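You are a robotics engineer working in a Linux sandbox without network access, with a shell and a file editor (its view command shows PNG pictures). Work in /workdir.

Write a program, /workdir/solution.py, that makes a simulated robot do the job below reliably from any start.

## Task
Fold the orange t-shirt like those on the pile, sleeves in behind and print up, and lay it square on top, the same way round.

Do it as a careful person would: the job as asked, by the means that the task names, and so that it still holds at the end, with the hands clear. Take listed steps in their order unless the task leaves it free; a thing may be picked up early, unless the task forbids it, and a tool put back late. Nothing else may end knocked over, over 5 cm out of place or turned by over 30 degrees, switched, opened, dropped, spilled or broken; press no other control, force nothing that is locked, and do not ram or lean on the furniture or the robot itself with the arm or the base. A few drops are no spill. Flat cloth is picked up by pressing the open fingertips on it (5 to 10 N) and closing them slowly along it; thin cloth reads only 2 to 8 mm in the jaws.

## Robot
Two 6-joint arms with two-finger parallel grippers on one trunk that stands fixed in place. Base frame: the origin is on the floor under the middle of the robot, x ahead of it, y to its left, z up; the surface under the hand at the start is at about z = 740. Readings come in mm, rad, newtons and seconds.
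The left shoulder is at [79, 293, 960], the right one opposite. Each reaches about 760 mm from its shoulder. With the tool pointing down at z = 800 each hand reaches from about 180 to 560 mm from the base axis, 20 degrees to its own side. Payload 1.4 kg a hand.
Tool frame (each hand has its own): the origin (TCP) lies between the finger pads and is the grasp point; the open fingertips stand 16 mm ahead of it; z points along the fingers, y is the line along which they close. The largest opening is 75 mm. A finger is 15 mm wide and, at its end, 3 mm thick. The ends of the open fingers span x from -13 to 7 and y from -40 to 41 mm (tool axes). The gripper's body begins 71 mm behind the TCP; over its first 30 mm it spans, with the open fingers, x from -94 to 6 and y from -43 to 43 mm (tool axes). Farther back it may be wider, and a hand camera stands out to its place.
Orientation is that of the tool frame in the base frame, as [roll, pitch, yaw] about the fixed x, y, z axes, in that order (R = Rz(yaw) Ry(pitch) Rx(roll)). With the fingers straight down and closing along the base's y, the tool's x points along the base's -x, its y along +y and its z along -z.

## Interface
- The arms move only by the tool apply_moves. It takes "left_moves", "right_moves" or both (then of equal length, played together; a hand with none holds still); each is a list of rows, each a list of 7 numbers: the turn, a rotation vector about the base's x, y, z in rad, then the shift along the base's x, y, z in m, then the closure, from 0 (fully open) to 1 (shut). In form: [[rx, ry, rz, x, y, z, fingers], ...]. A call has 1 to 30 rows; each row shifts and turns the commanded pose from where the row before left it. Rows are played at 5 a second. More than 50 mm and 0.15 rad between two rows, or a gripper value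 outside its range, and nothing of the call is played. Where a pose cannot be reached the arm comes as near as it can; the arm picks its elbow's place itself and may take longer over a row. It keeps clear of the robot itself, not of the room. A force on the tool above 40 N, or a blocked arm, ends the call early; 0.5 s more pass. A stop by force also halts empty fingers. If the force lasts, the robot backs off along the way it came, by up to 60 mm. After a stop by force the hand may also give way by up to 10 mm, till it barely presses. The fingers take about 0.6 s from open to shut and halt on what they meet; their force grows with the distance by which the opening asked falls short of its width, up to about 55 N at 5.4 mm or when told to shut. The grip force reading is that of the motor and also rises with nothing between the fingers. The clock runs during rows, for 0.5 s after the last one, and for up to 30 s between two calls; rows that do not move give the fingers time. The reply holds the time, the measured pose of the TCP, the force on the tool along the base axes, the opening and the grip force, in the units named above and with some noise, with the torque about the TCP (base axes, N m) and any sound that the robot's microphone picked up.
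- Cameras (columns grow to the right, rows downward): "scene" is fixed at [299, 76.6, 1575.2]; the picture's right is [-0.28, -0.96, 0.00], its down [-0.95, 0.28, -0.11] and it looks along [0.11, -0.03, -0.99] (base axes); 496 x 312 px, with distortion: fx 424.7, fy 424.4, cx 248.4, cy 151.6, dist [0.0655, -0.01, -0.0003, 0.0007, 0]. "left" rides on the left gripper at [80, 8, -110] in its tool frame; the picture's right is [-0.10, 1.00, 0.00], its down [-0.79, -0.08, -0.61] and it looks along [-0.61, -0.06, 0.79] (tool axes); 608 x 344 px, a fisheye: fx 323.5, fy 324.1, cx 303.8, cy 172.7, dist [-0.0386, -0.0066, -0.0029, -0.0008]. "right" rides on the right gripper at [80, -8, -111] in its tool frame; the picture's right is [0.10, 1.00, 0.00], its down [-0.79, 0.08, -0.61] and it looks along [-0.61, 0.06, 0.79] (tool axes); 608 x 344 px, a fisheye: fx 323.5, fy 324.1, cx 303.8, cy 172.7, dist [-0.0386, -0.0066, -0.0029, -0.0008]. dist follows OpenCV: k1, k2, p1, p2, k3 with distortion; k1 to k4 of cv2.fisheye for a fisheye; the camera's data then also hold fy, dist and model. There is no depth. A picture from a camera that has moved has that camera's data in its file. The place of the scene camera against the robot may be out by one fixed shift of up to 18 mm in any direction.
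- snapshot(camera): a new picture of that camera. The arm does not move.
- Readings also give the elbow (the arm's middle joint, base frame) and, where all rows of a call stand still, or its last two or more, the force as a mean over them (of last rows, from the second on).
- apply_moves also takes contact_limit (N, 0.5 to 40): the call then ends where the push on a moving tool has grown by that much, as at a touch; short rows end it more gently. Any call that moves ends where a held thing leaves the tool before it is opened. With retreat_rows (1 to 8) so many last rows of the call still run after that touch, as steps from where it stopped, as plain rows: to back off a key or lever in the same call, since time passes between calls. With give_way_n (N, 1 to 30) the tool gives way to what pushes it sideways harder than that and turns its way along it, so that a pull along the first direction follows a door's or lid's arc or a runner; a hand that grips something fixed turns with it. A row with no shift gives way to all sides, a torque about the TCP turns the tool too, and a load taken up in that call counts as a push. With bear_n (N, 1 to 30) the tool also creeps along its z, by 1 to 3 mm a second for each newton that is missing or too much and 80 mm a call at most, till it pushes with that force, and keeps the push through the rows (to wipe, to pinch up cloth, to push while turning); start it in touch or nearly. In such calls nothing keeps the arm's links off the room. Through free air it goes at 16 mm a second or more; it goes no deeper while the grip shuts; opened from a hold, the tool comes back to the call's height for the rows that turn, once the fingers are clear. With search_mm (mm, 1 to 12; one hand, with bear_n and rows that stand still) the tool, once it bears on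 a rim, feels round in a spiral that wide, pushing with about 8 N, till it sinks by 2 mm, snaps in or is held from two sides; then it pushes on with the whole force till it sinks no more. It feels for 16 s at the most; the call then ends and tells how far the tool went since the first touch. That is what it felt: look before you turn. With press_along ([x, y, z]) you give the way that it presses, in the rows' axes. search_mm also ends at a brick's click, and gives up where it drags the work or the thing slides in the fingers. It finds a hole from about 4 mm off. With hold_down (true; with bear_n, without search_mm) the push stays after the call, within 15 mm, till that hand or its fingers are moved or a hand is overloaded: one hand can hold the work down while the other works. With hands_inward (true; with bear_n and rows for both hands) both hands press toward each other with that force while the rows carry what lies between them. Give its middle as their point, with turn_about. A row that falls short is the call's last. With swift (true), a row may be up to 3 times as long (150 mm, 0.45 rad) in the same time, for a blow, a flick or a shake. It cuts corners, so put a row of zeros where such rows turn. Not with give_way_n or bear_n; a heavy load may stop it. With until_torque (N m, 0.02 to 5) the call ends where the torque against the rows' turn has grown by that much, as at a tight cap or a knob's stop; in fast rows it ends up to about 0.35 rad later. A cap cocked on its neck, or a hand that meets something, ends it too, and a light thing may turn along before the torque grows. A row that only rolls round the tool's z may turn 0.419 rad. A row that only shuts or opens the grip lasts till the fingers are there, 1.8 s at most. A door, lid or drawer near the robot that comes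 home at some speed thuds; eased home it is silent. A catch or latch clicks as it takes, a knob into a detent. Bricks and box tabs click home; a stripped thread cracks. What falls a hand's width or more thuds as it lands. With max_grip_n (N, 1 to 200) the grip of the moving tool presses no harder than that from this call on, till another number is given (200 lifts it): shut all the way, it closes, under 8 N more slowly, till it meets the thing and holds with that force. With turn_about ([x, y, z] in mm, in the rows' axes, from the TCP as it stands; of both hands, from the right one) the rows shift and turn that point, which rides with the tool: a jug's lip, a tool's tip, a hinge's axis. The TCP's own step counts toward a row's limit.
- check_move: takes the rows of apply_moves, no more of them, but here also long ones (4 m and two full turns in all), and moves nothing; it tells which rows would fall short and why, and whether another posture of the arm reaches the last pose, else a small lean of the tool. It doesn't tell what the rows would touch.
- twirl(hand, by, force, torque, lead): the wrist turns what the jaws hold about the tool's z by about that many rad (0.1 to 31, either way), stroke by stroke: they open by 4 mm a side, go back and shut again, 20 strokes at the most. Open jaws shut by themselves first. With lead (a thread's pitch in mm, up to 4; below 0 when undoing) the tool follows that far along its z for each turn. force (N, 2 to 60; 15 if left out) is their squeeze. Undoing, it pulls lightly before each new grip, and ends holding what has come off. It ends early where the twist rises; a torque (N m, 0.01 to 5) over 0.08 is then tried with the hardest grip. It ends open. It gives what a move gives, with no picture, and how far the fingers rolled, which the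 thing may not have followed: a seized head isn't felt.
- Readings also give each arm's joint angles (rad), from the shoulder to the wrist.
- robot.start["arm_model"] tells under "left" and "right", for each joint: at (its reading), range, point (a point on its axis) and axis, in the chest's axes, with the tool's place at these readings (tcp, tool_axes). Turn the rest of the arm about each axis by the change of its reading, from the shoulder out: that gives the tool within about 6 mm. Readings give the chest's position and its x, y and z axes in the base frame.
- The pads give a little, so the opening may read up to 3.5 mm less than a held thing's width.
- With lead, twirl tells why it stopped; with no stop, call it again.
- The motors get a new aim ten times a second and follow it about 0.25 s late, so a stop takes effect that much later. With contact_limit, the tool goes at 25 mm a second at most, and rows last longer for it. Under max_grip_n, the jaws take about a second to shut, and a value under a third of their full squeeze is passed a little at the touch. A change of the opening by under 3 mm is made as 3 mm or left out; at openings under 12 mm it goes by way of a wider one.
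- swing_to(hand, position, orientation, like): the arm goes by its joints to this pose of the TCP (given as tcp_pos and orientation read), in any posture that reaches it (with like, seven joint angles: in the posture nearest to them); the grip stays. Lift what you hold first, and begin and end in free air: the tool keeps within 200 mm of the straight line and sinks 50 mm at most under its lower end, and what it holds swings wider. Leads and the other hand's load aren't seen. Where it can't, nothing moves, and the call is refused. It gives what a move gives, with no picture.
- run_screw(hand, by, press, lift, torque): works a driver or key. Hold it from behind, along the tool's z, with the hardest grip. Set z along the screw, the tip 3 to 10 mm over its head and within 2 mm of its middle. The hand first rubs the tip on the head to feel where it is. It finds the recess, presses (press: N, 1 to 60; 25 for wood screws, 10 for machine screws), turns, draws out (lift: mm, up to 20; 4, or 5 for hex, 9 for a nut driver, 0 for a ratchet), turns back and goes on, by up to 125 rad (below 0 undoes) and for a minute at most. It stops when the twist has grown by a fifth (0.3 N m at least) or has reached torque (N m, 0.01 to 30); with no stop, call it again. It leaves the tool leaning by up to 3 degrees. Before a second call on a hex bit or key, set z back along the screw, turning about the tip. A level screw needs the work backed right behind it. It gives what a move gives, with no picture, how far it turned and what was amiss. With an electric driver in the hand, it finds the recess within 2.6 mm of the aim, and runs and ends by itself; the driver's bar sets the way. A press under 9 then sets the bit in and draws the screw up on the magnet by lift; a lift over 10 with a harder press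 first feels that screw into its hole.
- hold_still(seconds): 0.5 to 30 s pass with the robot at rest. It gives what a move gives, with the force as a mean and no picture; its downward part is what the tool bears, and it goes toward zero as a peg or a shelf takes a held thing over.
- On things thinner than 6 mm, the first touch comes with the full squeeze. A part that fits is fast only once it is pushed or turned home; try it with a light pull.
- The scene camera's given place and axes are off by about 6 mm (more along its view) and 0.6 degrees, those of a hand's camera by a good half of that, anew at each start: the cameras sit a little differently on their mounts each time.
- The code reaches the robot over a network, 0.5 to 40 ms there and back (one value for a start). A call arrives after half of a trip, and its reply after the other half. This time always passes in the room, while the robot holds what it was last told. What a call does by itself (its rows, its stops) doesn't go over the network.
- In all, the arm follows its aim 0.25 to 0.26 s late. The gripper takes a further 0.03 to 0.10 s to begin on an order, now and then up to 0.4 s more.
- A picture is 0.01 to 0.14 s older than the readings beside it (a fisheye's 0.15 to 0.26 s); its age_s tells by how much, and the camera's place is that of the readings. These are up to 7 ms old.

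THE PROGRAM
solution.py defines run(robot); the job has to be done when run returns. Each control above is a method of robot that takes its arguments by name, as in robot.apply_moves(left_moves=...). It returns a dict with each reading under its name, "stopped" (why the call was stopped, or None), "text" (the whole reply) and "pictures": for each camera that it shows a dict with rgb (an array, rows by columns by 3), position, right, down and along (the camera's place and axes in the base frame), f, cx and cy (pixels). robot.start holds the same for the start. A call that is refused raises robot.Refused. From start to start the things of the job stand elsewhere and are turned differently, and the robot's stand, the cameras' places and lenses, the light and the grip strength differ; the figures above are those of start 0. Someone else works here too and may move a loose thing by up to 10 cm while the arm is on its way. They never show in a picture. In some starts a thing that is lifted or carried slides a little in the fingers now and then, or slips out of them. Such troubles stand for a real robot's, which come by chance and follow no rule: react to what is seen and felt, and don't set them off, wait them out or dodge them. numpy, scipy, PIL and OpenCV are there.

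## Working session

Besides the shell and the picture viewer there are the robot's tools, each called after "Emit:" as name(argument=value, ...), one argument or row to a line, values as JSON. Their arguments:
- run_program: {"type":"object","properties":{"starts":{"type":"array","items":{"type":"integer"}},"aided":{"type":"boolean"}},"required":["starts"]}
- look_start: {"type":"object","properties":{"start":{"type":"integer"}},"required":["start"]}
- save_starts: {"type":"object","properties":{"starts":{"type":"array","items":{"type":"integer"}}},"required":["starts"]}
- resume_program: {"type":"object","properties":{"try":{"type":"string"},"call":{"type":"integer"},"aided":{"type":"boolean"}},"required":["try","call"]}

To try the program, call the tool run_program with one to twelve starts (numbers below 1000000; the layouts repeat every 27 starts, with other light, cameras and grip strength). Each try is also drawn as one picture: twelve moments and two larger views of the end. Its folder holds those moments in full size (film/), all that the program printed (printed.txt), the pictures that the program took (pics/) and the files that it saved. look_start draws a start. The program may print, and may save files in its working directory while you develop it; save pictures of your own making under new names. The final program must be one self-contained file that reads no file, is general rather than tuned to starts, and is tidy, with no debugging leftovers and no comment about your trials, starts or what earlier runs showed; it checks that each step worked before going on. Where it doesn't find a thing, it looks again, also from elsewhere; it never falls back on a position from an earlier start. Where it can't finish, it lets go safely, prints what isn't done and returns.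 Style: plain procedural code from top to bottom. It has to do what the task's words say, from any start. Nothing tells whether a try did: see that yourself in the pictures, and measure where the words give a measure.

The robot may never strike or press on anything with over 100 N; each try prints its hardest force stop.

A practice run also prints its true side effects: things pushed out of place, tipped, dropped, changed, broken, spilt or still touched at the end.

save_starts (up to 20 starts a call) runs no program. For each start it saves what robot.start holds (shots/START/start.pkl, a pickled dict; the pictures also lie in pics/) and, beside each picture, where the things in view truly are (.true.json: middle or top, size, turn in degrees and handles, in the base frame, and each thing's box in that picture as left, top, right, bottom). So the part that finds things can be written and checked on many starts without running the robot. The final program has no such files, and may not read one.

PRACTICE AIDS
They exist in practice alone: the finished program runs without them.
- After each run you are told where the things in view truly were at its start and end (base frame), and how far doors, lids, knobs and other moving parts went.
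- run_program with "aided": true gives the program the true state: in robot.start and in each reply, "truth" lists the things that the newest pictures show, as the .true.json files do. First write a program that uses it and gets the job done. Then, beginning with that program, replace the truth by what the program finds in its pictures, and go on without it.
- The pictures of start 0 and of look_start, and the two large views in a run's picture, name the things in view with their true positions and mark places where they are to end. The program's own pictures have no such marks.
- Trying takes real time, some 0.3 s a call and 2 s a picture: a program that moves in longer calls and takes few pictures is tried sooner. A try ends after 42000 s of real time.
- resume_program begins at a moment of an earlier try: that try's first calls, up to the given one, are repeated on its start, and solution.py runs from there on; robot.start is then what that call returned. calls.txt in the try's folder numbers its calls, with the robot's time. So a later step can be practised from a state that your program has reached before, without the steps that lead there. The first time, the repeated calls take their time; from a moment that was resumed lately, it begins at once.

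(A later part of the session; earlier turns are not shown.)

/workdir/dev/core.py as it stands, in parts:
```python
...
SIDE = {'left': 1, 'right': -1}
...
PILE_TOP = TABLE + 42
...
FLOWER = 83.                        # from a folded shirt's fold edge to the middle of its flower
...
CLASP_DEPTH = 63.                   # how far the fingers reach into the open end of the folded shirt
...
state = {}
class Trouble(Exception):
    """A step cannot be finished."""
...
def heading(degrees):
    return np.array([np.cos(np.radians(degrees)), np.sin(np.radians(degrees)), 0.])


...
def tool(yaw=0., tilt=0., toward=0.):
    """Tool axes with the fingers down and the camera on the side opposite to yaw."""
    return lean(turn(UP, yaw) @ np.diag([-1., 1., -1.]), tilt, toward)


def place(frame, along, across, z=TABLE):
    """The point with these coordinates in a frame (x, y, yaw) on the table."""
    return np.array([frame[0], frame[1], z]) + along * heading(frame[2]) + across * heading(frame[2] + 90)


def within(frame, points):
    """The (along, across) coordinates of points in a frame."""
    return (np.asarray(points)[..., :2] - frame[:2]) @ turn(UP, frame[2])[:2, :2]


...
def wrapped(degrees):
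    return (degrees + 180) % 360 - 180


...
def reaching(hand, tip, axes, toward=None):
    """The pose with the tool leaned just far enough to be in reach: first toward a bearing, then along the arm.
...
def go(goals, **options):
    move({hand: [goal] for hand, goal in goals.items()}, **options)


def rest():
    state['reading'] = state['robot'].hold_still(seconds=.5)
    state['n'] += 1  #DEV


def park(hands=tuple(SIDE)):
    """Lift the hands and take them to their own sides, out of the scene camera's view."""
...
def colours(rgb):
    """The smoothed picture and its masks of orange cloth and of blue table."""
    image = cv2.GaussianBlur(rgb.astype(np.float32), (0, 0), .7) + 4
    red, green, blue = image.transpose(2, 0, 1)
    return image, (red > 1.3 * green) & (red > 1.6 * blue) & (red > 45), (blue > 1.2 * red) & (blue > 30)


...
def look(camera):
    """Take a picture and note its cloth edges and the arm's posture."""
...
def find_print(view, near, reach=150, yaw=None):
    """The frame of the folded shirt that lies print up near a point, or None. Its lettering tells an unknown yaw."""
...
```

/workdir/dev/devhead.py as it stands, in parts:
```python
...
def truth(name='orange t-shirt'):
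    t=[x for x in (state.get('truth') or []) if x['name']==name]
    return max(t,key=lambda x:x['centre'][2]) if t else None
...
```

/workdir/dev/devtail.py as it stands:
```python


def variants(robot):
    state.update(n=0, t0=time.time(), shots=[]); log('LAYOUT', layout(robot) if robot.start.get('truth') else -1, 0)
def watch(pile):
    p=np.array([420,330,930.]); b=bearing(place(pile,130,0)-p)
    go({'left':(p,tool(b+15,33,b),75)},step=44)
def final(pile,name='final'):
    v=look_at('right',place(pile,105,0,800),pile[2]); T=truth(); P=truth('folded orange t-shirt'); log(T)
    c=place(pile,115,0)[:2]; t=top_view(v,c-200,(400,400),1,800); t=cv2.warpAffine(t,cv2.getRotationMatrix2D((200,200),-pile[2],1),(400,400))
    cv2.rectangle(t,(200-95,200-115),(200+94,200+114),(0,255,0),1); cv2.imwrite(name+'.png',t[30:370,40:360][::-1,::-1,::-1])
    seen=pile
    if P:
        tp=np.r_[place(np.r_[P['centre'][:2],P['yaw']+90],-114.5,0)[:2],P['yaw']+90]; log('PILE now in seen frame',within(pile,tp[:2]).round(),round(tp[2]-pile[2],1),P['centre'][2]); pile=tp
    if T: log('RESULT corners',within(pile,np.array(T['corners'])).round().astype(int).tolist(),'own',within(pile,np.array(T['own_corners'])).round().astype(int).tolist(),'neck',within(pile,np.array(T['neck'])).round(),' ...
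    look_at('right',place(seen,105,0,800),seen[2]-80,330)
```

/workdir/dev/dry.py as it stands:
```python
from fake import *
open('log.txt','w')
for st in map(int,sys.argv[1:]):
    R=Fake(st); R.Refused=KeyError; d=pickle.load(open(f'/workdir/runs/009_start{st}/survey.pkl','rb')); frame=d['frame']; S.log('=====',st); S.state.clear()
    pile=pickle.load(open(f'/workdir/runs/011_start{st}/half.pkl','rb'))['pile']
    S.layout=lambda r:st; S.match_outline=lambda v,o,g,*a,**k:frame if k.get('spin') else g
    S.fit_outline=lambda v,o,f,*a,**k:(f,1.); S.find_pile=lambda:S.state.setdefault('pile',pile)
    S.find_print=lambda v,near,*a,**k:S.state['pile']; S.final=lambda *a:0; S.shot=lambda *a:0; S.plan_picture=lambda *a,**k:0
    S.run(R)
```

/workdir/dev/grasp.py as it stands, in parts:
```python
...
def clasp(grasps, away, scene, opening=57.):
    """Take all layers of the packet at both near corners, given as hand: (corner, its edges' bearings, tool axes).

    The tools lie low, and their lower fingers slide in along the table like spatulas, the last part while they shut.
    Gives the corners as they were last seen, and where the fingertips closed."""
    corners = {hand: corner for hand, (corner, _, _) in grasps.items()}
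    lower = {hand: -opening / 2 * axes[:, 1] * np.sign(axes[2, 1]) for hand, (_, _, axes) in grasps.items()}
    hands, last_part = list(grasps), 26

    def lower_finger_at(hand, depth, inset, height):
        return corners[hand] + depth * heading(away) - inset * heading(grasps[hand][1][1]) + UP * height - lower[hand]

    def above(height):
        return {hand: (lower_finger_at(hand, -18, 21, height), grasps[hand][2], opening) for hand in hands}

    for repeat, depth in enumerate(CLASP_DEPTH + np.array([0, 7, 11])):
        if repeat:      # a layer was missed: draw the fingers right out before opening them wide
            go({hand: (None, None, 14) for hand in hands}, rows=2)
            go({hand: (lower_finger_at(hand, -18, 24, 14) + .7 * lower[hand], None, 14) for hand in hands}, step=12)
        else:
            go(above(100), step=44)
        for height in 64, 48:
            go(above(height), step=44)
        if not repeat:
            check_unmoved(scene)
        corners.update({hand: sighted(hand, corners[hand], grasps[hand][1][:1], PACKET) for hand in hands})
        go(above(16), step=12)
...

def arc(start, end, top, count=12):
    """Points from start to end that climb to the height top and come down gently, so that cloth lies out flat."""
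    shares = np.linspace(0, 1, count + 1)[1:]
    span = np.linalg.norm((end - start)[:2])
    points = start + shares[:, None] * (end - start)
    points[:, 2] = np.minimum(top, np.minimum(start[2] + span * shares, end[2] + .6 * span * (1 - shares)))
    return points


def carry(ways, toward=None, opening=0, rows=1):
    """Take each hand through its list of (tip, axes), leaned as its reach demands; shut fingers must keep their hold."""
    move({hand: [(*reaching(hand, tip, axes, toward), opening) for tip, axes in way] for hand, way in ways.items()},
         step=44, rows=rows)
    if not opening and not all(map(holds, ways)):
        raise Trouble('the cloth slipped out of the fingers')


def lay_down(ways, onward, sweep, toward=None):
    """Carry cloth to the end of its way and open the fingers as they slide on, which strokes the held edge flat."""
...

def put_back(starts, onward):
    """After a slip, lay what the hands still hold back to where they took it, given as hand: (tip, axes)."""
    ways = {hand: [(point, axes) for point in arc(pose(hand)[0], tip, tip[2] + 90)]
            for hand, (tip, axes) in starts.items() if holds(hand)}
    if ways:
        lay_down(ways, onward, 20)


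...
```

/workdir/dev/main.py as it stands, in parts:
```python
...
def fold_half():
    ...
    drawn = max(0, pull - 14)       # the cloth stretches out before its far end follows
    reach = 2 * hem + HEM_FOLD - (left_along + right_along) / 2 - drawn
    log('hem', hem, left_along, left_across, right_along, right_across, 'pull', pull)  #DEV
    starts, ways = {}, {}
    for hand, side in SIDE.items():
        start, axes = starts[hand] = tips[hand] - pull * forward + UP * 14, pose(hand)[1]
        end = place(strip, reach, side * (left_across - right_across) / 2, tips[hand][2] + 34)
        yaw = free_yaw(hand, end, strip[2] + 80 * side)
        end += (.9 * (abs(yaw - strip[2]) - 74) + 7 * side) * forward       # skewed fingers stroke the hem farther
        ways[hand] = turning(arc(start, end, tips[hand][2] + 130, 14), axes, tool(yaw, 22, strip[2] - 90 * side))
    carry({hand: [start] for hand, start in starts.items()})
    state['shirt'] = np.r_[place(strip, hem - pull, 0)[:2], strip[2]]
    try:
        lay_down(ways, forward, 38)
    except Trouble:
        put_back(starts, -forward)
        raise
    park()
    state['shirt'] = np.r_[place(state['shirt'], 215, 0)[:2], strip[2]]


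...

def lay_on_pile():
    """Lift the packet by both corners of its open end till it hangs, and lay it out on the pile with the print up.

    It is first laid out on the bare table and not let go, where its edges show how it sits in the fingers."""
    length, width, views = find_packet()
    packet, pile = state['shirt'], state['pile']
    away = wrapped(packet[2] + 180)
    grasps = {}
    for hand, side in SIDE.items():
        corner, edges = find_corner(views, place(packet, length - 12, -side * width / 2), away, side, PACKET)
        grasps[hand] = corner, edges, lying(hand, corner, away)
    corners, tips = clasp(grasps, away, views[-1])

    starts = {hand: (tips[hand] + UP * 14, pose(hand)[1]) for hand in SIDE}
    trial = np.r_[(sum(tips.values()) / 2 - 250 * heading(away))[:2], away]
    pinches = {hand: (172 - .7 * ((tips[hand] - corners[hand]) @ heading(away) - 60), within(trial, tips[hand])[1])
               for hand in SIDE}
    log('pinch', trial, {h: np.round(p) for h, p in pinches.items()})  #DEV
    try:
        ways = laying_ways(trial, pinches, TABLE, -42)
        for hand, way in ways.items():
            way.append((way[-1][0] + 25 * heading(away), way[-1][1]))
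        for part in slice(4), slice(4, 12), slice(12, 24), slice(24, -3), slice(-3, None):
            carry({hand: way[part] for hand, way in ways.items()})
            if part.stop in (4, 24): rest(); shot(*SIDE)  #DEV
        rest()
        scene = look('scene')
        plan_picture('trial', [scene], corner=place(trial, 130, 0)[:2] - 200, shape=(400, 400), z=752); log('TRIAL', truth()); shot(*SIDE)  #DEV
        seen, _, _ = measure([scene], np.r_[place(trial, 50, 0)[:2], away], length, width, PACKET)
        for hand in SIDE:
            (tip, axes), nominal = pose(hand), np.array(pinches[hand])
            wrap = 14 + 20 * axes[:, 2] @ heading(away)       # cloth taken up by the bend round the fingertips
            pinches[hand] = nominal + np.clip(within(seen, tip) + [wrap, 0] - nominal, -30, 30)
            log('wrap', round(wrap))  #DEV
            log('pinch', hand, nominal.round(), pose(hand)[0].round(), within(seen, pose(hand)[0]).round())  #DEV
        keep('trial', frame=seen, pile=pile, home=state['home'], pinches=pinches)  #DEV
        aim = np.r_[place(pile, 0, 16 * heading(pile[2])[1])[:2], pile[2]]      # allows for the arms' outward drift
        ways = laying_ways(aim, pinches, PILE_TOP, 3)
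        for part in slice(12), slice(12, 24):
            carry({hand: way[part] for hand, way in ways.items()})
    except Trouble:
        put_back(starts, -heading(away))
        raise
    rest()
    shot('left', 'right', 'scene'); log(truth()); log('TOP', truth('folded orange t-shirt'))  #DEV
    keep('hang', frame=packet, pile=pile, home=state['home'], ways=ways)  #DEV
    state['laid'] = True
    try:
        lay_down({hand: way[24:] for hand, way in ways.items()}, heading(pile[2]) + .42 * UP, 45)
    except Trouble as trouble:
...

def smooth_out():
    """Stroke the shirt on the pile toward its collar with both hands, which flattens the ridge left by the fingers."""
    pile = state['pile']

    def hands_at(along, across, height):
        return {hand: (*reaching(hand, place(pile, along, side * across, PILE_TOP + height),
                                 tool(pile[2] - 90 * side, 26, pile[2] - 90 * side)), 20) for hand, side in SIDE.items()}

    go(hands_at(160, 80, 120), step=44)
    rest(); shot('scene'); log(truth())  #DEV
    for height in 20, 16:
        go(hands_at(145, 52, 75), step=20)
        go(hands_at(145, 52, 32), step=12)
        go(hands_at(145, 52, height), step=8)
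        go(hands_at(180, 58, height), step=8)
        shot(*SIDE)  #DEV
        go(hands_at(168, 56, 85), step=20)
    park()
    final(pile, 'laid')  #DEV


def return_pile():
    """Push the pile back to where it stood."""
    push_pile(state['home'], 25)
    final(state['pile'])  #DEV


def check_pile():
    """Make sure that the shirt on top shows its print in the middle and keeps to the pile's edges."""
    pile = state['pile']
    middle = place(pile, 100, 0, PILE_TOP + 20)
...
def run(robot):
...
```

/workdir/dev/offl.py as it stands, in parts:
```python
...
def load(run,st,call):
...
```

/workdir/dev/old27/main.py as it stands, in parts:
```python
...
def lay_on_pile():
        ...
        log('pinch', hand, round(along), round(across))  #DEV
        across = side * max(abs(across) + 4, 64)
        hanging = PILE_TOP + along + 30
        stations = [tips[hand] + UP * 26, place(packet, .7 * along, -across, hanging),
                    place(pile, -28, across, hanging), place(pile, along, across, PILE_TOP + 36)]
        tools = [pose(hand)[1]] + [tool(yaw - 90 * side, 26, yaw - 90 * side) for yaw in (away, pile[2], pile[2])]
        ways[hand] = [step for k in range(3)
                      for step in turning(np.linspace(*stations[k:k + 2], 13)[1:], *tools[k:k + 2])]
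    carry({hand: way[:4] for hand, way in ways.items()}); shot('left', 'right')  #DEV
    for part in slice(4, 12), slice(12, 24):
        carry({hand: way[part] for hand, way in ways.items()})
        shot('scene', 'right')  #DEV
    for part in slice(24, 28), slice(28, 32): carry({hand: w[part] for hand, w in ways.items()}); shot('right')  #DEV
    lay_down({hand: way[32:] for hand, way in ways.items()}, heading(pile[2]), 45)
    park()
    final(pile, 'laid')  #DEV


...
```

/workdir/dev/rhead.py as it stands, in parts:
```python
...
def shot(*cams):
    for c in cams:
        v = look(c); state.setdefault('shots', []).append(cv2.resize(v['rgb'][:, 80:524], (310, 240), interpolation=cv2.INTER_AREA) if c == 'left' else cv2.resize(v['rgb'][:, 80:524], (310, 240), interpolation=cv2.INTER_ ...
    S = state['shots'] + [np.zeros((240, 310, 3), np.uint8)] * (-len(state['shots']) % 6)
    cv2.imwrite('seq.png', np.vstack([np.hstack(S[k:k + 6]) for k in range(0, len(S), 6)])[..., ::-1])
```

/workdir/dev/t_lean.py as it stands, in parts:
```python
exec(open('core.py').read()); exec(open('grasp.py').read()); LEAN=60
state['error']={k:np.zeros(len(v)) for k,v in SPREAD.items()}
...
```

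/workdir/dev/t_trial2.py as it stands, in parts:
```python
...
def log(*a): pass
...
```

View /workdir/tmp/m.png

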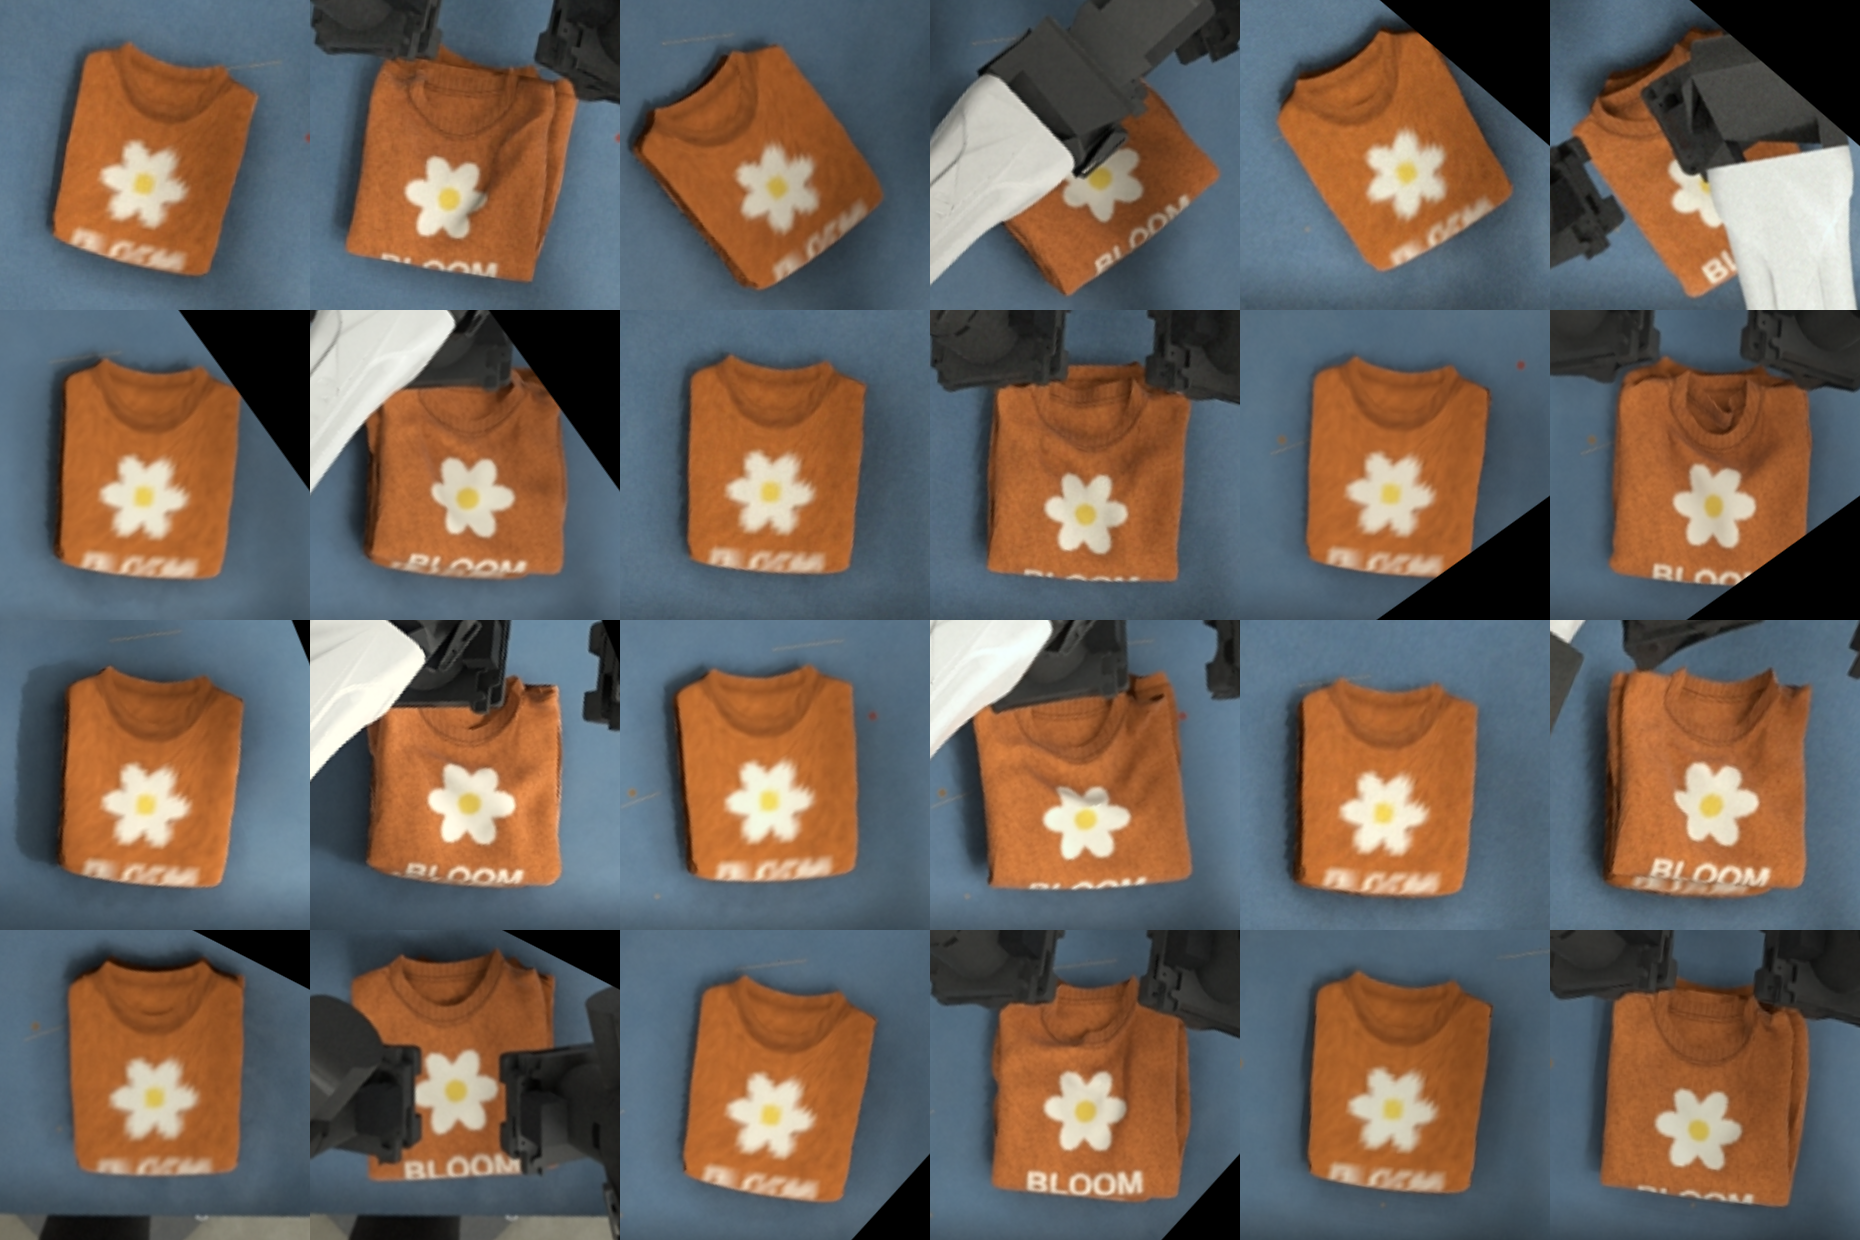

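```bash
cd /workdir/dev; cat > t_len.py <<'EOF'
import sys,re,glob,ast,numpy as np
R=[]
for D in sorted(sum([glob.glob(f'/workdir/runs/{r}_start*') for r in sys.argv[1:]],[])):
    X=open(D+'/log.txt').read(); st=D.split('start')[-1]
    if 'KEEP hang' not in X or st in ('435','471'): continue
    lay=int(re.search(r'LAYOUT (\d+)',X)[1])
    h=re.search(r'\nhem (\S+) (\S+) (\S+) (\S+) (\S+) pull (\S+)',X); hem,la,lc,ra,rc,pull=map(float,h.groups())
    M=[np.array(re.findall(r'-?\d+\.?\d*',m),float) for m in re.findall('MEASURE.*',X.split('\npinch')[0])]
    strip=M[0]
    seg=X.split('STEP turning')[1].split('\npinch')[0]
    T=[ast.literal_eval(l) for l in seg.split('\n') if l.startswith('{')]
    def q(t,m):
        a=np.radians(m[2]); w=lambda p:(np.array(p)[...,:2]-m[:2])@np.array([np.cos(a),np.sin(a)])
        c=np.sort(w(t['corners'])); F=c[:2].mean(); o=w(t['own_corners'])
        return w(t['neck'])-F, w(t['neck'])-o[0], w(t['neck'])-o[1]
    a,b=q(T[0],M[1]),q(T[-1],M[-1])
    post=X.split('KEEP hang')[-1].split('STEP putting')[0]
    t=[ast.literal_eval(l[4:]) for l in post.split('\n') if l.startswith('TOP')][0]; y=np.radians(t['yaw']+90); u=np.array([np.cos(y),np.sin(y)])
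    f=[ast.literal_eval(l) for l in post.split('\n') if l.startswith('{')][-1]; fin=np.array(f['neck'][:2])@u-np.sort(np.array(f['corners'])[:,:2]@u)[:2].mean()
    ops=re.findall(r'held \w+ \[.*?\] (\S+)',X.split('STEP laying')[1].split('\npinch')[0])[:2]
    R.append((lay,pull,strip[2],strip[3],hem,(la+ra)/2-hem,M[1][3],a[0],(a[1]+a[2])/2,M[-1][3],b[0],(b[1]+b[2])/2,fin))
    print(f'{st} L{lay:2d} pull {pull:3.0f} yaw {strip[2]:3.0f} strip {strip[3]:.0f} hem {hem:3.0f} tips {la-hem:3.0f} {ra-hem:3.0f} | half {M[1][3]:.0f} true {a[0]:.0f} gap {a[1]:3.0f} {a[2]:3.0f} | turned {M[-1][3]:.0f} true {b[0]:.0f} gap {b[1]:3.0f} {b[2]:3.0f} ops {ops} | final {fin:.0f}')
R=np.array(R); np.set_printoptions(precision=2,suppress=True,linewidth=200)
print('lay pull yaw strip hem tips half true gap turned true gap fin'); print(R.mean(0)); print(R.std(0)); print(np.corrcoef(R.T)[[7,10,12]])
EOF
python3 t_len.py 049 050 | sort -k2,3
```

```text
 [-0.15  0.09 -0.49 -0.29 -0.05  0.25  0.7   0.72  0.76  0.5   0.73  0.76  1.  ]]
[  6.77  21.89   3.12 424.41  -5.77  12.47 207.41 214.15  35.3  221.86 214.33  34.55 198.52]
 [-0.16 -0.12 -0.64  0.06 -0.16  0.11  0.84  0.97  0.88  0.86  1.    0.91  0.73]
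[[-0.12 -0.15 -0.59  0.09 -0.15  0.16  0.88  1.    0.88  0.81  0.97  0.91  0.72]
[ 3.64 27.16  9.29  1.92  1.7   2.29  5.66  5.37 11.95  7.68  5.57 12.99  8.26]
432 L 0 pull  77 yaw   7 strip 424 hem  -4 tips  14  15 | half 204 true 212 gap  31  33 | turned 220 true 213 gap  31  35 ops ['8.8', '7.5'] | final 195
433 L 1 pull   4 yaw   2 strip 424 hem  -5 tips  13  16 | half 207 true 215 gap  35  49 | turned 230 true 214 gap  36  47 ops ['6.7', '5.8'] | final 198
461 L 2 pull  52 yaw  12 strip 423 hem  -6 tips  15  16 | half 206 true 212 gap  36  26 | turned 213 true 210 gap  34  27 ops ['7.6', '6.8'] | final 203
462 L 3 pull  15 yaw  -8 strip 423 hem  -8 tips  15  12 | half 220 true 228 gap  56  66 | turned 233 true 229 gap  60  64 ops ['8.2', '4.3'] | final 216
436 L 4 pull   0 yaw  -2 strip 425 hem  -6 tips  11  13 | half 207 true 212 gap  38  34 | turned 223 true 211 gap  37  29 ops ['2.9', '7.5'] | final 185
463 L 4 pull   0 yaw  -1 strip 425 hem  -7 tips  10  15 | half 208 true 215 gap  37  40 | turned 224 true 215 gap  38  36 ops ['7.8', '8.4'] | final 197
490 L 4 pull   0 yaw   1 strip 422 hem  -7 tips   9  15 | half 204 true 217 gap  37  41 | turned 227 true 217 gap  36  40 ops ['7.3', '8.4'] | final 206
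464 L 5 pull  89 yaw   4 strip 420 hem  -3 tips  17  11 | half 201 true 207 gap  24  19 | turned 217 true 208 gap  25  18 ops ['8.4', '8.5'] | final 193
438 L 6 pull  18 yaw   9 strip 427 hem  -5 tips  14  19 | half 203 true 210 gap  21  24 | turned 210 true 208 gap  21  21 ops ['8.2', '8.3'] | final 193
465 L 6 pull  11 yaw   9 strip 428 hem  -3 tips  14  15 | half 209 true 212 gap  30  30 | turned 226 true 212 gap  30  32 ops ['7.6', '5.3'] | final 186
492 L 6 pull  26 yaw   8 strip 424 hem  -4 tips  16  13 | half 217 true 219 gap  46  50 | turned 225 true 219 gap  42  48 ops ['8.3', '7.3'] | final 210
439 L 7 pull  64 yaw  -6 strip 423 hem  -5 tips  15  15 | half 209 true 216 gap  40  51 | turned 225 true 218 gap  42  52 ops ['6.6', '8.2'] | final 210
440 L 8 pull   0 yaw  -7 strip 428 hem  -9 tips   9  12 | half 207 true 218 gap  29  45 | turned 227 true 219 gap  31  46 ops ['4.1', '3.7'] | final 196
467 L 8 pull   0 yaw  -9 strip 424 hem  -8 tips   6  14 | half 208 true 217 gap  35  44 | turned 229 true 220 gap  39  43 ops ['8.2', '7.3'] | final 203
494 L 8 pull   0 yaw  -8 strip 428 hem  -4 tips  16   7 | half 220 true 223 gap  44  68 | turned 237 true 223 gap  49  66 ops ['8.3', '6.1'] | final 210
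441 L 9 pull  14 yaw  18 strip 424 hem  -8 tips   6  14 | half 199 true 207 gap  16   7 | turned 207 true 207 gap  12   6 ops ['7.0', '7.0'] | final 195
468 L 9 pull  20 yaw  15 strip 424 hem  -8 tips   8  17 | half 205 true 209 gap  26  12 | turned 213 true 209 gap  21  13 ops ['8.2', '8.2'] | final 194
442 L10 pull  45 yaw  17 strip 425 hem  -5 tips   9  14 | half 203 true 213 gap  28  21 | turned 222 true 214 gap  30  21 ops ['7.0', '7.5'] | final 189
443 L11 pull   0 yaw  -9 strip 424 hem  -5 tips  10   8 | half 202 true 208 gap  25  35 | turned 220 true 209 gap  24  30 ops ['6.0', '7.7'] | final 194
444 L12 pull  47 yaw -10 strip 423 hem  -5 tips  18   9 | half 215 true 221 gap  45  57 | turned 226 true 219 gap  48  60 ops ['7.2', '8.4'] | final 207
607 L13 pull   0 yaw  14 strip 424 hem  -8 tips   4  12 | half 206 true 216 gap  29  30 | turned 217 true 214 gap  27  28 ops ['7.8', '6.8'] | final 191
634 L13 pull   0 yaw  14 strip 425 hem  -6 tips   5  12 | half 203 true 206 gap  23  39 | turned 210 true 207 gap  16  31 ops ['8.0', '8.5'] | final 195
lay pull yaw strip hem tips half true gap turned true gap fin
```

```bash
cd /workdir/dev; grep -h "^HEM_FOLD" old4*/core.py old3*/core.py | cut -c1-20 | tr '\n' ' '; ls -d old*; python3 t_len.py 045 | sort -k2,3 | cut -c1-150; cat > t_gap.py <<'EOF'
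import subprocess,re,sys,numpy as np
out=subprocess.run(['python3','t_len.py']+sys.argv[1:],capture_output=True,text=True).stdout
R=np.array([list(map(float,m)) for m in re.findall(r'pull +(\S+) yaw +(\S+) strip (\S+) hem +(\S+) tips +(\S+) +(\S+) \| half (\S+) true (\S+) gap +(\S+) +(\S+) \|',out)])
for k,n in (8,'right'),(9,'left'),(7,'true'):
    for cols in [1],[1,0],[1,4,5]:
        A=np.c_[np.ones(len(R)),R[:,cols]]; c=np.linalg.lstsq(A,R[:,k],rcond=None)[0]; print(n,cols,c.round(2),R[:,k].std().round(1),(R[:,k]-A@c).std().round(1))
EOF
python3 t_gap.py 045 049 050; python3 t_gap.py 045; sed -n '/STEP drawing/,/STEP laying/p' ../runs/050_start467/log.txt | cut -c1-200 | head -50
```

```text
HEM_FOLD = 363.      HEM_FOLD = 354.      HEM_FOLD = 364.      HEM_FOLD = 365.      HEM_FOLD = 365.      HEM_FOLD = 390.      HEM_FOLD = 390.      HEM_FOLD = 374.      HEM_FOLD = 374.      HEM_FOLD = 363.      old11
old13
old14
old20
old25
old26
old27
old35
old36
old37
old38
old39
old40
old41
old44
old45
old49
[  7.    21.82   1.3  424.83  -5.85  12.43 208.   214.8   36.74 222.83 214.84  36.78 181.98]
 [-0.65 -0.03 -0.35 -0.39  0.08  0.45  0.33  0.94  0.56  0.43  1.    0.54  0.34]
[[-0.71 -0.1  -0.41 -0.43  0.06  0.56  0.34  1.    0.58  0.52  0.94  0.51  0.48]
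 [-0.19 -0.4  -0.57 -0.55 -0.14  0.06 -0.15  0.48  0.32  0.45  0.34  0.32  1.  ]]
[ 4.1  24.46 10.15  1.99  2.25  2.33  4.45  3.94  6.64  5.37  3.47  6.81 28.03]
405 L 0 pull  65 yaw   6 strip 426 hem  -2 tips  16  15 | half 213 true 216 gap  38  45 | turned 226 true 217 gap  39  45 ops ['8.0', '7.0'] | final 1
406 L 1 pull   0 yaw   2 strip 423 hem  -6 tips  13  15 | half 204 true 221 gap  35  43 | turned 220 true 221 gap  32  42 ops ['9.0', '8.6'] | final 1
408 L 3 pull  11 yaw  -7 strip 423 hem  -6 tips  16  13 | half 217 true 220 gap  42  48 | turned 235 true 217 gap  44  47 ops ['7.8', '8.1'] | final 2
409 L 4 pull   0 yaw  -2 strip 426 hem  -5 tips  15  10 | half 208 true 220 gap  32  47 | turned 226 true 220 gap  34  46 ops ['6.8', '5.0'] | final 1
411 L 6 pull  14 yaw   7 strip 428 hem  -4 tips  11  18 | half 202 true 212 gap  35  22 | turned 219 true 210 gap  33  17 ops ['8.8', '6.1'] | final 1
412 L 7 pull  63 yaw  -8 strip 423 hem  -7 tips  15  15 | half 213 true 219 gap  36  37 | turned 223 true 218 gap  33  38 ops ['7.8', '9.0'] | final 1
413 L 8 pull   0 yaw -10 strip 423 hem -11 tips  12   9 | half 206 true 211 gap  32  42 | turned 226 true 211 gap  34  41 ops ['5.1', '8.2'] | final 1
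414 L 9 pull  21 yaw  16 strip 426 hem  -5 tips   6  16 | half 205 true 212 gap  32  31 | turned 214 true 212 gap  32  29 ops ['7.5', '7.3'] | final 1
415 L10 pull  51 yaw  18 strip 428 hem  -5 tips  10  13 | half 211 true 209 gap  36  29 | turned 217 true 211 gap  35  30 ops ['3.8', '8.0'] | final 9
416 L11 pull   0 yaw -10 strip 424 hem  -6 tips  14   5 | half 204 true 215 gap  44  57 | turned 227 true 215 gap  44  56 ops ['9.2', '7.8'] | final 2
417 L12 pull  37 yaw -11 strip 422 hem  -9 tips  14  11 | half 209 true 212 gap  30  38 | turned 219 true 213 gap  31  41 ops ['7.4', '5.0'] | final 1
418 L13 pull   0 yaw  12 strip 426 hem  -4 tips   3  13 | half 204 true 211 gap  26  25 | turned 222 true 212 gap  31  27 ops ['8.0', '8.0'] | final 1
lay pull yaw strip hem tips half true gap turned true gap fin
right [1] [34.79 -0.41] 8.0 6.9
right [1, 0] [ 3.421e+01 -4.200e-01  3.000e-02] 8.0 6.9
right [1, 4, 5] [ 2.59e+01 -2.60e-01  7.50e-01 -2.00e-02] 8.0 6.4
left [1] [40.28 -1.02] 13.9 9.8
left [1, 0] [41.31 -1.   -0.05] 13.9 9.7
left [1, 4, 5] [43.67 -0.73  0.68 -0.92] 13.9 9.3
true [1] [215.11  -0.27] 5.0 4.2
true [1, 0] [ 2.1537e+02 -2.7000e-01 -1.0000e-02] 5.0 4.2
true [1, 4, 5] [ 2.0964e+02 -2.5000e-01  2.7000e-01  1.7000e-01] 5.0 4.1
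right [1] [34.99 -0.14] 4.8 4.6
right [1, 0] [34.23 -0.15  0.04] 4.8 4.5
right [1, 4, 5] [26.65  0.21  1.07 -0.39] 4.8 3.5
left [1] [39.37 -0.65] 9.9 7.4
left [1, 0] [ 3.997e+01 -6.400e-01 -3.000e-02] 9.9 7.4
left [1, 4, 5] [40.44  0.1   1.65 -1.71] 9.9 4.6
true [1] [ 2.1502e+02 -1.7000e-01] 4.1 3.7
true [1, 0] [ 2.151e+02 -1.700e-01 -0.000e+00] 4.1 3.7
true [1, 4, 5] [ 2.0376e+02 -7.0000e-02  6.0000e-01  3.1000e-01] 4.1 3.0
STEP drawing the pile near
 c123 look_at t=162/1639 |r [ 251 -352  995] e=[1 0 1] re=1 tilt=3 op=74.9
 c126 look_at t=164/1644 |r [ 250 -348  994] e=[-1  0  1] re=0 tilt=3 op=74.9
pile [ 251.7 -486.2   22.3] 0.8817204301075269
 c129 look_at t=166/1649 |r [ 251 -349  993] e=[-5  2 -1] re=1 tilt=2 op=74.9
pile [ 251.1 -485.1   21.4] 0.9130434782608695
 c132 park t=169/1655 |r [ 283 -441  935] e=[ 3 -1  5] re=2 tilt=1 op=74.9
fetch -5 [ 357.7 -443.3   21.4] [  74.1  372.6 -102.7   -7. ]
PILE error 27 -340 28.4
 c133 shove t=171/1658 |r [ 390 -572  869] e=[-1  2 -1] re=1 tilt=6 op=74.9
 c134 shove t=172/1660 |r [ 394 -577  785] e=[ 3 -4  5] re=1 tilt=6 op=74.9
 c135 shove t=173/1661 |r [ 390 -572  754] e=[-1  1 -1] re=0 tilt=6 op=74.9
 c136 touch_down t=174/1664 |r [ 389 -572  740] e=[ -1   1 -14] re=0 tilt=7 op=74.9
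 c137 touch_down t=176/1666 |r [ 390 -572  739] e=[ 0 -1 -1] re=0 tilt=6 op=74.9
 c138 shove t=177/1668 |r [ 390 -569  739] e=[ 10 -25  -4] re=5 tilt=1 op=74.9
 c139 shove t=179/1674 |r [ 342 -471  741] e=[12 -7 -4] re=3 tilt=6 op=74.6
 c140 shove t=182/1681 |r [ 310 -393  738] e=[-6  4 -4] re=3 tilt=8 op=74.9
   !! stopped in row 7 (right hand): the force on the tool passed its limit at 40 N (the readings are from after the stop); the commanded pose is now the measured one
TROUBLE a move was stopped (stopped in row 7 (right hand): the force on the tool passed its limit at 40 N (the readings are from after the stop); the commanded pose is now the measured one)
 c141 let_go t=183/1682 |l [281 443 940] e=[0 0 0] re=0 tilt=2 op=74.9 |r [ 310 -393  739] e=[0 0 0] re=0 tilt=8 op=74.9
 c142 park t=186/1688 |l [279 442 931] e=[-1  2  1] re=1 tilt=1 op=74.9 |r [ 281 -438  925] e=[ 1  2 -5] re=1 tilt=1 op=74.9
 c143 look_at t=188/1690 |r [ 252 -354  995] e=[-1  0  1] re=1 tilt=2 op=74.9
 c146 park t=190/1696 |r [ 283 -441  938] e=[ 3 -1  8] re=2 tilt=2 op=74.9
 c147 look_at t=191/1698 |r [ 265 -427  985] e=[-4 -1 -9] re=2 tilt=1 op=74.9
 c150 look_at t=195/1704 |r [ 242 -196 1000] e=[2 1 4] re=1 tilt=3 op=74.9
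pile [ 224.2 -282.2   -4.5] 0.9196428571428571
 c153 park t=198/1710 |r [ 275 -439  931] e=[-5  1  1] re=1 tilt=1 op=74.9
PILE error -11 -191 2.5
 c154 shove t=201/1714 |r [ 326 -427  874] e=[ 5 -3  4] re=2 tilt=5 op=74.9
 c155 shove t=202/1717 |r [ 323 -425  780] e=[ 2 -2  0] re=0 tilt=6 op=74.9
 c156 shove t=202/1718 |r [ 319 -423  754] e=[-2  1 -1] re=0 tilt=6 op=74.9
 c157 touch_down t=204/1721 |r [ 320 -423  743] e=[  1   0 -11] re=0 tilt=6 op=74.9
 c158 touch_down t=206/1724 |r [ 320 -424  738] e=[ 0 -1 -6] re=0 tilt=6 op=74.9
 c159 touch_down t=207/1727 |r [ 320 -424  738] e=[0 0 0] re=0 tilt=6 op=74.9
 c160 shove t=208/1728 |r [ 325 -414  738] e=[  2 -22  -5] re=4 tilt=2 op=74.9
 c161 shove t=210/1734 |r [ 318 -309  738] e=[-3 18 -5] re=3 tilt=9 op=74.9
 c162 shove t=212/1739 |r [ 327 -258  741] e=[-6  6  0] re=2 tilt=7 op=74.9
 c163 shove t=214/1746 |r [ 357 -204  745] e=[ 3 -1  3] re=1 tilt=6 op=74.9
 c164 shove t=214/1749 |r [ 354 -202  744] e=[1 1 1] re=0 tilt=6 op=74.9
 c167 shove t=215/1754 |r [ 351 -227  752] e=[ 1  3 -4] re=0 tilt=6 op=74.9
 c168 shove t=216/1756 |r [ 345 -230  867] e=[-5  0 -3] re=1 tilt=6 op=74.9
 c169 look_at t=219/1760 |r [ 253  -37 1004] e=[ 3 -1  6] re=2 tilt=4 op=74.9
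 c172 look_at t=221/1764 |r [241 -21 998] e=[ 0 -1  0] re=1 tilt=3 op=74.9
pile [242.8 -86.6  -4.9] 0.8968253968253969
 c175 look_at t=223/1769 |r [242 -20 997] e=[ 0  3 -1] re=1 tilt=3 op=74.9
pile [243.8 -87.3  -4.9] 0.9180327868852459
 c178 park t=226/1777 |r [ 275 -438  931] e=[-5  2  1] re=1 tilt=1 op=74.9
PILE error -15 4 2.1
STEP laying the shirt on the pile
```

```bash
cd /workdir/dev; cat > t_lift.py <<'EOF'
exec(open('offl.py').read()); import re
for D in sorted(sum([glob.glob(f'/workdir/runs/{r}_start*') for r in sys.argv[1:]],[])):
    run,st=re.search(r'(\d+)_start(\d+)',D).groups(); X=open(D+'/log.txt').read()
    if 'STEP laying' not in X or '\npinch' not in X: continue
    post=X.split('STEP laying')[1].split('\npinch')[1]
    m=re.search(r' c(\d+) lay_on_pile.*',post)
    if not m: continue
    c=int(m[1]); s=f'{run} {st}'
    try:
      for k,h in (c+2,'left'),(c+3,'right'):
        v=load(run,st,k); cl=ndimage.binary_erosion(colours(v['rgb'])[1]); rows,cols=np.nonzero(cl); off=SIDE[h]*(v['cx']-cols)/v['f']
        s+=f'   {h[0]} max {np.sort(off)[-100]:.3f} n>.2 {(off>.2).sum():5d} n>.22 {(off>.22).sum():5d} >.4 {(off>.4).sum():5d} '+re.search(r'\|%s \[.*? (\d+)\]'%h[0],m[0])[1]
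    except Exception as e: s+=' -'
    print(s)
EOF
python3 t_lift.py 045 049 050
```

```text
045 405   l max 0.120 n>.2    86 n>.22    86 >.4    55 801   r max 0.013 n>.2     0 n>.22     0 >.4     0 777
045 406   l max 0.145 n>.2    54 n>.22    54 >.4    31 795   r max 0.081 n>.2     0 n>.22     0 >.4     0 784
045 408   l max 0.058 n>.2     0 n>.22     0 >.4     0 803   r max 0.081 n>.2     0 n>.22     0 >.4     0 796
045 409   l max 0.049 n>.2     0 n>.22     0 >.4     0 797   r max 0.149 n>.2     0 n>.22     0 >.4     0 792
045 411   l max 0.108 n>.2     0 n>.22     0 >.4     0 803   r max 0.121 n>.2     0 n>.22     0 >.4     0 775
045 412   l max 0.092 n>.2     0 n>.22     0 >.4     0 798   r max 0.066 n>.2     0 n>.22     0 >.4     0 785
045 413   l max 0.104 n>.2     0 n>.22     0 >.4     0 798   r max 0.174 n>.2     0 n>.22     0 >.4     0 789
045 414   l max 0.104 n>.2    85 n>.22    85 >.4    85 798   r max 0.069 n>.2     0 n>.22     0 >.4     0 795
045 415   l max 0.129 n>.2     0 n>.22     0 >.4     0 786   r max 0.103 n>.2     0 n>.22     0 >.4     0 788
045 416   l max 0.083 n>.2     0 n>.22     0 >.4     0 795   r max 0.075 n>.2     0 n>.22     0 >.4     0 798
045 417   l max 0.070 n>.2     0 n>.22     0 >.4     0 826   r max 0.121 n>.2     0 n>.22     0 >.4     0 820
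045 418   l max 0.108 n>.2     0 n>.22     0 >.4     0 799   r max 0.084 n>.2     0 n>.22     0 >.4     0 780
049 432   l max 0.086 n>.2     0 n>.22     0 >.4     0 795   r max 0.093 n>.2     0 n>.22     0 >.4     0 781
049 433   l max 0.055 n>.2     0 n>.22     0 >.4     0 796   r max 0.183 n>.2     0 n>.22     0 >.4     0 782
049 435 -
049 436   l max 0.083 n>.2     0 n>.22     0 >.4     0 795   r max 0.121 n>.2     0 n>.22     0 >.4     0 786
049 438   l max 0.095 n>.2     0 n>.22     0 >.4     0 802   r max 0.066 n>.2     0 n>.22     0 >.4     0 781
049 439   l max 0.067 n>.2     0 n>.22     0 >.4     0 794   r max 0.109 n>.2     0 n>.22     0 >.4     0 786
049 440   l max 0.123 n>.2     0 n>.22     0 >.4     0 795   r max 0.078 n>.2     0 n>.22     0 >.4     0 781
049 441   l max 0.114 n>.2     0 n>.22     0 >.4     0 794   r max 0.103 n>.2     0 n>.22     0 >.4     0 788
049 442   l max 0.160 n>.2     0 n>.22     0 >.4     0 794   r max 0.090 n>.2     0 n>.22     0 >.4     0 782
049 443   l max 0.080 n>.2     0 n>.22     0 >.4     0 793   r max 0.146 n>.2     0 n>.22     0 >.4     0 782
049 444   l max 0.111 n>.2     0 n>.22     0 >.4     0 791   r max 0.044 n>.2     0 n>.22     0 >.4     0 784
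049 607   l max 0.098 n>.2     0 n>.22     0 >.4     0 790   r max 0.069 n>.2     0 n>.22     0 >.4     0 786
050 461   l max 0.176 n>.2     0 n>.22     0 >.4     0 799   r max 0.028 n>.2     0 n>.22     0 >.4     0 788
050 462   l max 0.070 n>.2     0 n>.22     0 >.4     0 797   r max -0.006 n>.2     0 n>.22     0 >.4     0 791
050 463   l max 0.080 n>.2     0 n>.22     0 >.4     0 792   r max 0.084 n>.2     0 n>.22     0 >.4     0 787
050 464   l max 0.086 n>.2     0 n>.22     0 >.4     0 795   r max 0.062 n>.2     0 n>.22     0 >.4     0 783
050 465   l max 0.123 n>.2     0 n>.22     0 >.4     0 794   r max 0.134 n>.2     0 n>.22     0 >.4     0 781
050 467   l max 0.104 n>.2     0 n>.22     0 >.4     0 798   r max 0.072 n>.2     0 n>.22     0 >.4     0 785
050 468   l max 0.151 n>.2     0 n>.22     0 >.4     0 796   r max 0.025 n>.2     0 n>.22     0 >.4     0 784
050 471   l max 0.083 n>.2     0 n>.22     0 >.4     0 793   r max 0.270 n>.2  2050 n>.22  1447 >.4     0 783
050 490   l max 0.070 n>.2     0 n>.22     0 >.4     0 795   r max 0.066 n>.2     0 n>.22     0 >.4     0 788
050 492   l max 0.132 n>.2     0 n>.22     0 >.4     0 802   r max 0.022 n>.2     0 n>.22     0 >.4     0 782
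050 494   l max 0.117 n>.2     0 n>.22     0 >.4     0 798   r max 0.066 n>.2     0 n>.22     0 >.4     0 785
050 634   l max 0.089 n>.2     0 n>.22     0 >.4     0 801   r max 0.044 n>.2     0 n>.22     0 >.4     0 790
```

```bash
cd /workdir/dev; mkdir -p old50; cp core.py grasp.py main.py old50/; python3 - <<'EOF'
def sub(f,a,b):
    s=open(f).read(); assert s.count(a)==1,(f,a,s.count(a)); open(f,'w').write(s.replace(a,b))
sub('grasp.py','hands, last_part = list(grasps), 26','hands, run_up, last_part = list(grasps), 31, 26')
sub('grasp.py','lower_finger_at(hand, -18, 21, height)','lower_finger_at(hand, -run_up, 21, height)')
sub('grasp.py','lower_finger_at(hand, -18, 24, 14)','lower_finger_at(hand, -run_up, 24, 14)')
sub('grasp.py','''def arc(start, end, top, count=12):''','''def check_layers():
    """With the packet's end just lifted, make sure that no layer has stayed behind under a lower finger."""
    rest()
    for hand, side in SIDE.items():
        view = look(hand)
        below = side * (view['cx'] - np.nonzero(colours(view['rgb'])[1])[1]) / view['f']
        log('   below', hand, ((below > .21) & (below < .4)).sum())  #DEV
        if ((below > .21) & (below < .4)).sum() > 500:
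            raise Trouble('the fingers missed the bottom layer')


def arc(start, end, top, count=12):''')
sub('grasp.py','''def put_back(starts, onward):
    """After a slip, lay''','''def put_back(starts, onward, sweep):
    """After a slip or a miss, lay''')
sub('grasp.py','lay_down(ways, onward, 20)','lay_down(ways, onward, sweep)')
sub('main.py','put_back(starts, -forward)','put_back(starts, -forward, 20)')
sub('main.py','put_back(starts, -heading(away))','put_back(starts, -heading(away), CLASP_DEPTH + 30)')
sub('main.py','''        end += (.9 * (abs(yaw - strip[2]) - 74) + 7 * side) * forward       # skewed fingers stroke the hem farther
''','''        end += (.9 * (abs(yaw - strip[2]) - 74) + 7 * side) * forward       # skewed fingers stroke the hem farther
        end -= (.7 + .3 * side) * np.clip(strip[2] - 2, -15, 16) * forward  # as they do on a shirt that points left
''')
sub('main.py','''        for part in slice(4), slice(4, 12), slice(12, 24), slice(24, -3), slice(-3, None):
            carry({hand: way[part] for hand, way in ways.items()})
            if part.stop in (4, 24): rest(); shot(*SIDE)  #DEV
''','''        carry({hand: way[:4] for hand, way in ways.items()})
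        check_layers()
        for part in slice(4, 12), slice(12, 24), slice(24, -3), slice(-3, None):
            carry({hand: way[part] for hand, way in ways.items()})
''')
sub('main.py','''        aim = np.r_[place(pile, 0, 16 * heading(pile[2])[1])[:2], pile[2]]      # allows for the arms' outward drift
''','''        # Aimed short, since smoothing draws the shirt on, and against the way that the hanging cloth drifts.
        aim = np.r_[place(pile, -8, 5 + 16 * heading(pile[2])[1])[:2], pile[2] - 3]
''')
sub('main.py','''    away = wrapped(packet[2] + 180)
    grasps = {}
''','''    state['print'] = print_offset(views[-1], 0, np.zeros(2))
    away = wrapped(packet[2] + 180)
    grasps = {}
''')
sub('main.py','''def lay_on_pile():''','''def print_offset(view, height, otherwise):
    """Where the print at some height over the pile is seen, from where it belongs, as (along, across)."""
    pile = state['pile']
    top = find_print(view, place(pile, FLOWER, 0, PILE_TOP + height), 60, pile[2])
    return otherwise if top is None else within(pile, top)


def lay_on_pile():''')
s=open('main.py').read()
a=s.index('def smooth_out'); b=s.index('def return_pile')
s=s[:a]+'''def smooth_out():
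    """Stroke the shirt on the pile toward its collar with both hands, till its print lies over that of the one below.

    This also flattens the ridge left by the fingers."""
    pile, height, before = state['pile'], 19, np.inf

    def hands_at(along, across, height):
        return {hand: (*reaching(hand, place(pile, along, side * across, PILE_TOP + height),
                                 tool(pile[2] - 90 * side, 26, pile[2] - 90 * side)), 20) for hand, side in SIDE.items()}

    for count in range(6):
        go(hands_at(150, 80, 120), step=44)
        if not count: rest(); shot('scene'); log(truth())  #DEV
        for level, step in (75, 20), (32, 12), (height, 8):
            go(hands_at(143, 52, level), step=step)
        go(hands_at(178, 58, height), step=8)
        go(hands_at(166, 56, 85), step=20)
        park()
        guess = state['print'] + [7 * count - 13, 0]
        along = (print_offset(look('scene'), 27, guess) - state['print'])[0]
        log('STROKE', count, height, print_offset(look('scene'), 27, guess + 1000) - state['print'], state['print']); log(truth())  #DEV
        if along > -1:
            break
        if along - before < 6:
            height -= 2.5
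        before = along
    final(pile, 'laid')  #DEV


'''+s[b:]
open('main.py','w').write(s)
EOF
sh mk.sh core.py grasp.py main.py devtail.py rhead.py; cat fake.py; time python3 dry.py 0 4 6 8 11 12 13 2>&1 | tail -20; grep -c '??' /workdir/tmp/dry/log.txt;  grep -E '=====|\?\?|^fetch' /workdir/tmp/dry/log.txt | cut -c1-170 | uniq
```

```text
# dry run with a kinematic stand-in robot: catches code errors, prints poses
import sys,pickle,importlib.util,os,numpy as np
os.makedirs('/workdir/tmp/dry',exist_ok=True); os.chdir('/workdir/tmp/dry')
sp=importlib.util.spec_from_file_location('S','/workdir/solution.py'); S=importlib.util.module_from_spec(sp); sp.loader.exec_module(S)
from scipy.spatial.transform import Rotation as Rot
class Fake:
    def __init__(s,st):
        s.start=pickle.load(open(f'/workdir/shots/{st}/start.pkl','rb')); s.r={k:v for k,v in s.start.items() if k!='pictures'}; s.r['text']=''; s.r['stopped']=None; s.rows=0
    def apply_moves(s,**kw):
        for h in ('left','right'):
            for row in kw.get(h+'_moves',[]):
                assert np.linalg.norm(row[:3])<=.15 and np.linalg.norm(row[3:6])<=.05,row
                s.r[h+'_tcp_pos']=np.array(s.r[h+'_tcp_pos'])+1000*np.array(row[3:6])
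                s.r[h+'_orientation']=(Rot.from_rotvec(row[:3])*Rot.from_euler('xyz',s.r[h+'_orientation'])).as_euler('xyz')
                s.r[h+'_opening']=max(3,round(75*(1-row[6])))
                tip,ax=S.read_pose(h) if S.state['reading'] is s.r else (None,None)
                if tip is not None:
                    P,A=S.joints(h,tip,ax); q6=np.degrees(np.arccos(np.clip(-ax[:,0]@A[4],-1,1))); span=np.linalg.norm(P[3]-P[1])
                    if q6>116 or span>503 or tip[0]<200: S.log('   ?? limit',h,tip.round(),'q6',round(q6),'span',round(span))
            if 'bear_n' in kw and h+'_moves' in kw: s.r[h+'_tcp_pos'][2]+=745-S.read_pose(h)[0][2]
        s.r['clock']+=.2*max(len(v) for k,v in kw.items() if k.endswith('moves'))+.5
        return s.r
    def hold_still(s,**kw): return s.r
    def snapshot(s,camera):
        p=dict(s.start['pictures'][camera]); p['rgb']=np.zeros_like(p['rgb']); return {'pictures':{camera:p}}
The shirt lies folded on the pile.
The shirt lies folded on the pile.
The shirt lies folded on the pile.
The shirt lies folded on the pile.
The shirt lies folded on the pile.
The shirt lies folded on the pile.
The shirt lies folded on the pile.
19
===== 0
fetch -5 [ 450.2 -441.2   -0.5] [  13.9  403.4 -118.8   17. ]
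===== 4
fetch -5 [ 329.8 -305.7  -25. ] [ 35.2 385.1 -99.1  -5. ]
===== 6
fetch -5 [ 399.2 -478.5   31.4] [ 72.2 375.6 -95.4  -3. ]
===== 8
fetch -5 [ 343.3 -430.3   18.9] [  80.9  372.6 -109.6  -11. ]
===== 11
fetch -5 [ 455.1 -360.3  -14.3] [  76.5  414.5 -138.1   35. ]
===== 12
fetch -5 [ 501.8 -378.6   -6.4] [  85.   440.4 -138.1   35. ]
===== 13
   ?? limit left [196. -55. 836.] q6 84 span 352
   ?? limit left [189. -96. 828.] q6 90 span 372
   ?? limit left [189. -96. 794.] q6 90 span 365
   ?? limit left [189. -96. 778.] q6 90 span 363
   ?? limit left [189. -96. 752.] q6 90 span 361
   ?? limit left [189. -96. 745.] q6 90 span 361
   ?? limit left [ 192. -100.  745.] q6 90 span 365
   ?? limit left [ 194. -103.  745.] q6 90 span 369
   ?? limit left [ 196. -107.  745.] q6 90 span 374
   ?? limit left [ 199. -110.  745.] q6 90 span 378
fetch -5 [ 377.9 -515.4    8.6] [  18.9  372.2 -102.7   -7. ]
real	0m41.435s
user	0m41.148s
sys	0m0.489s
```

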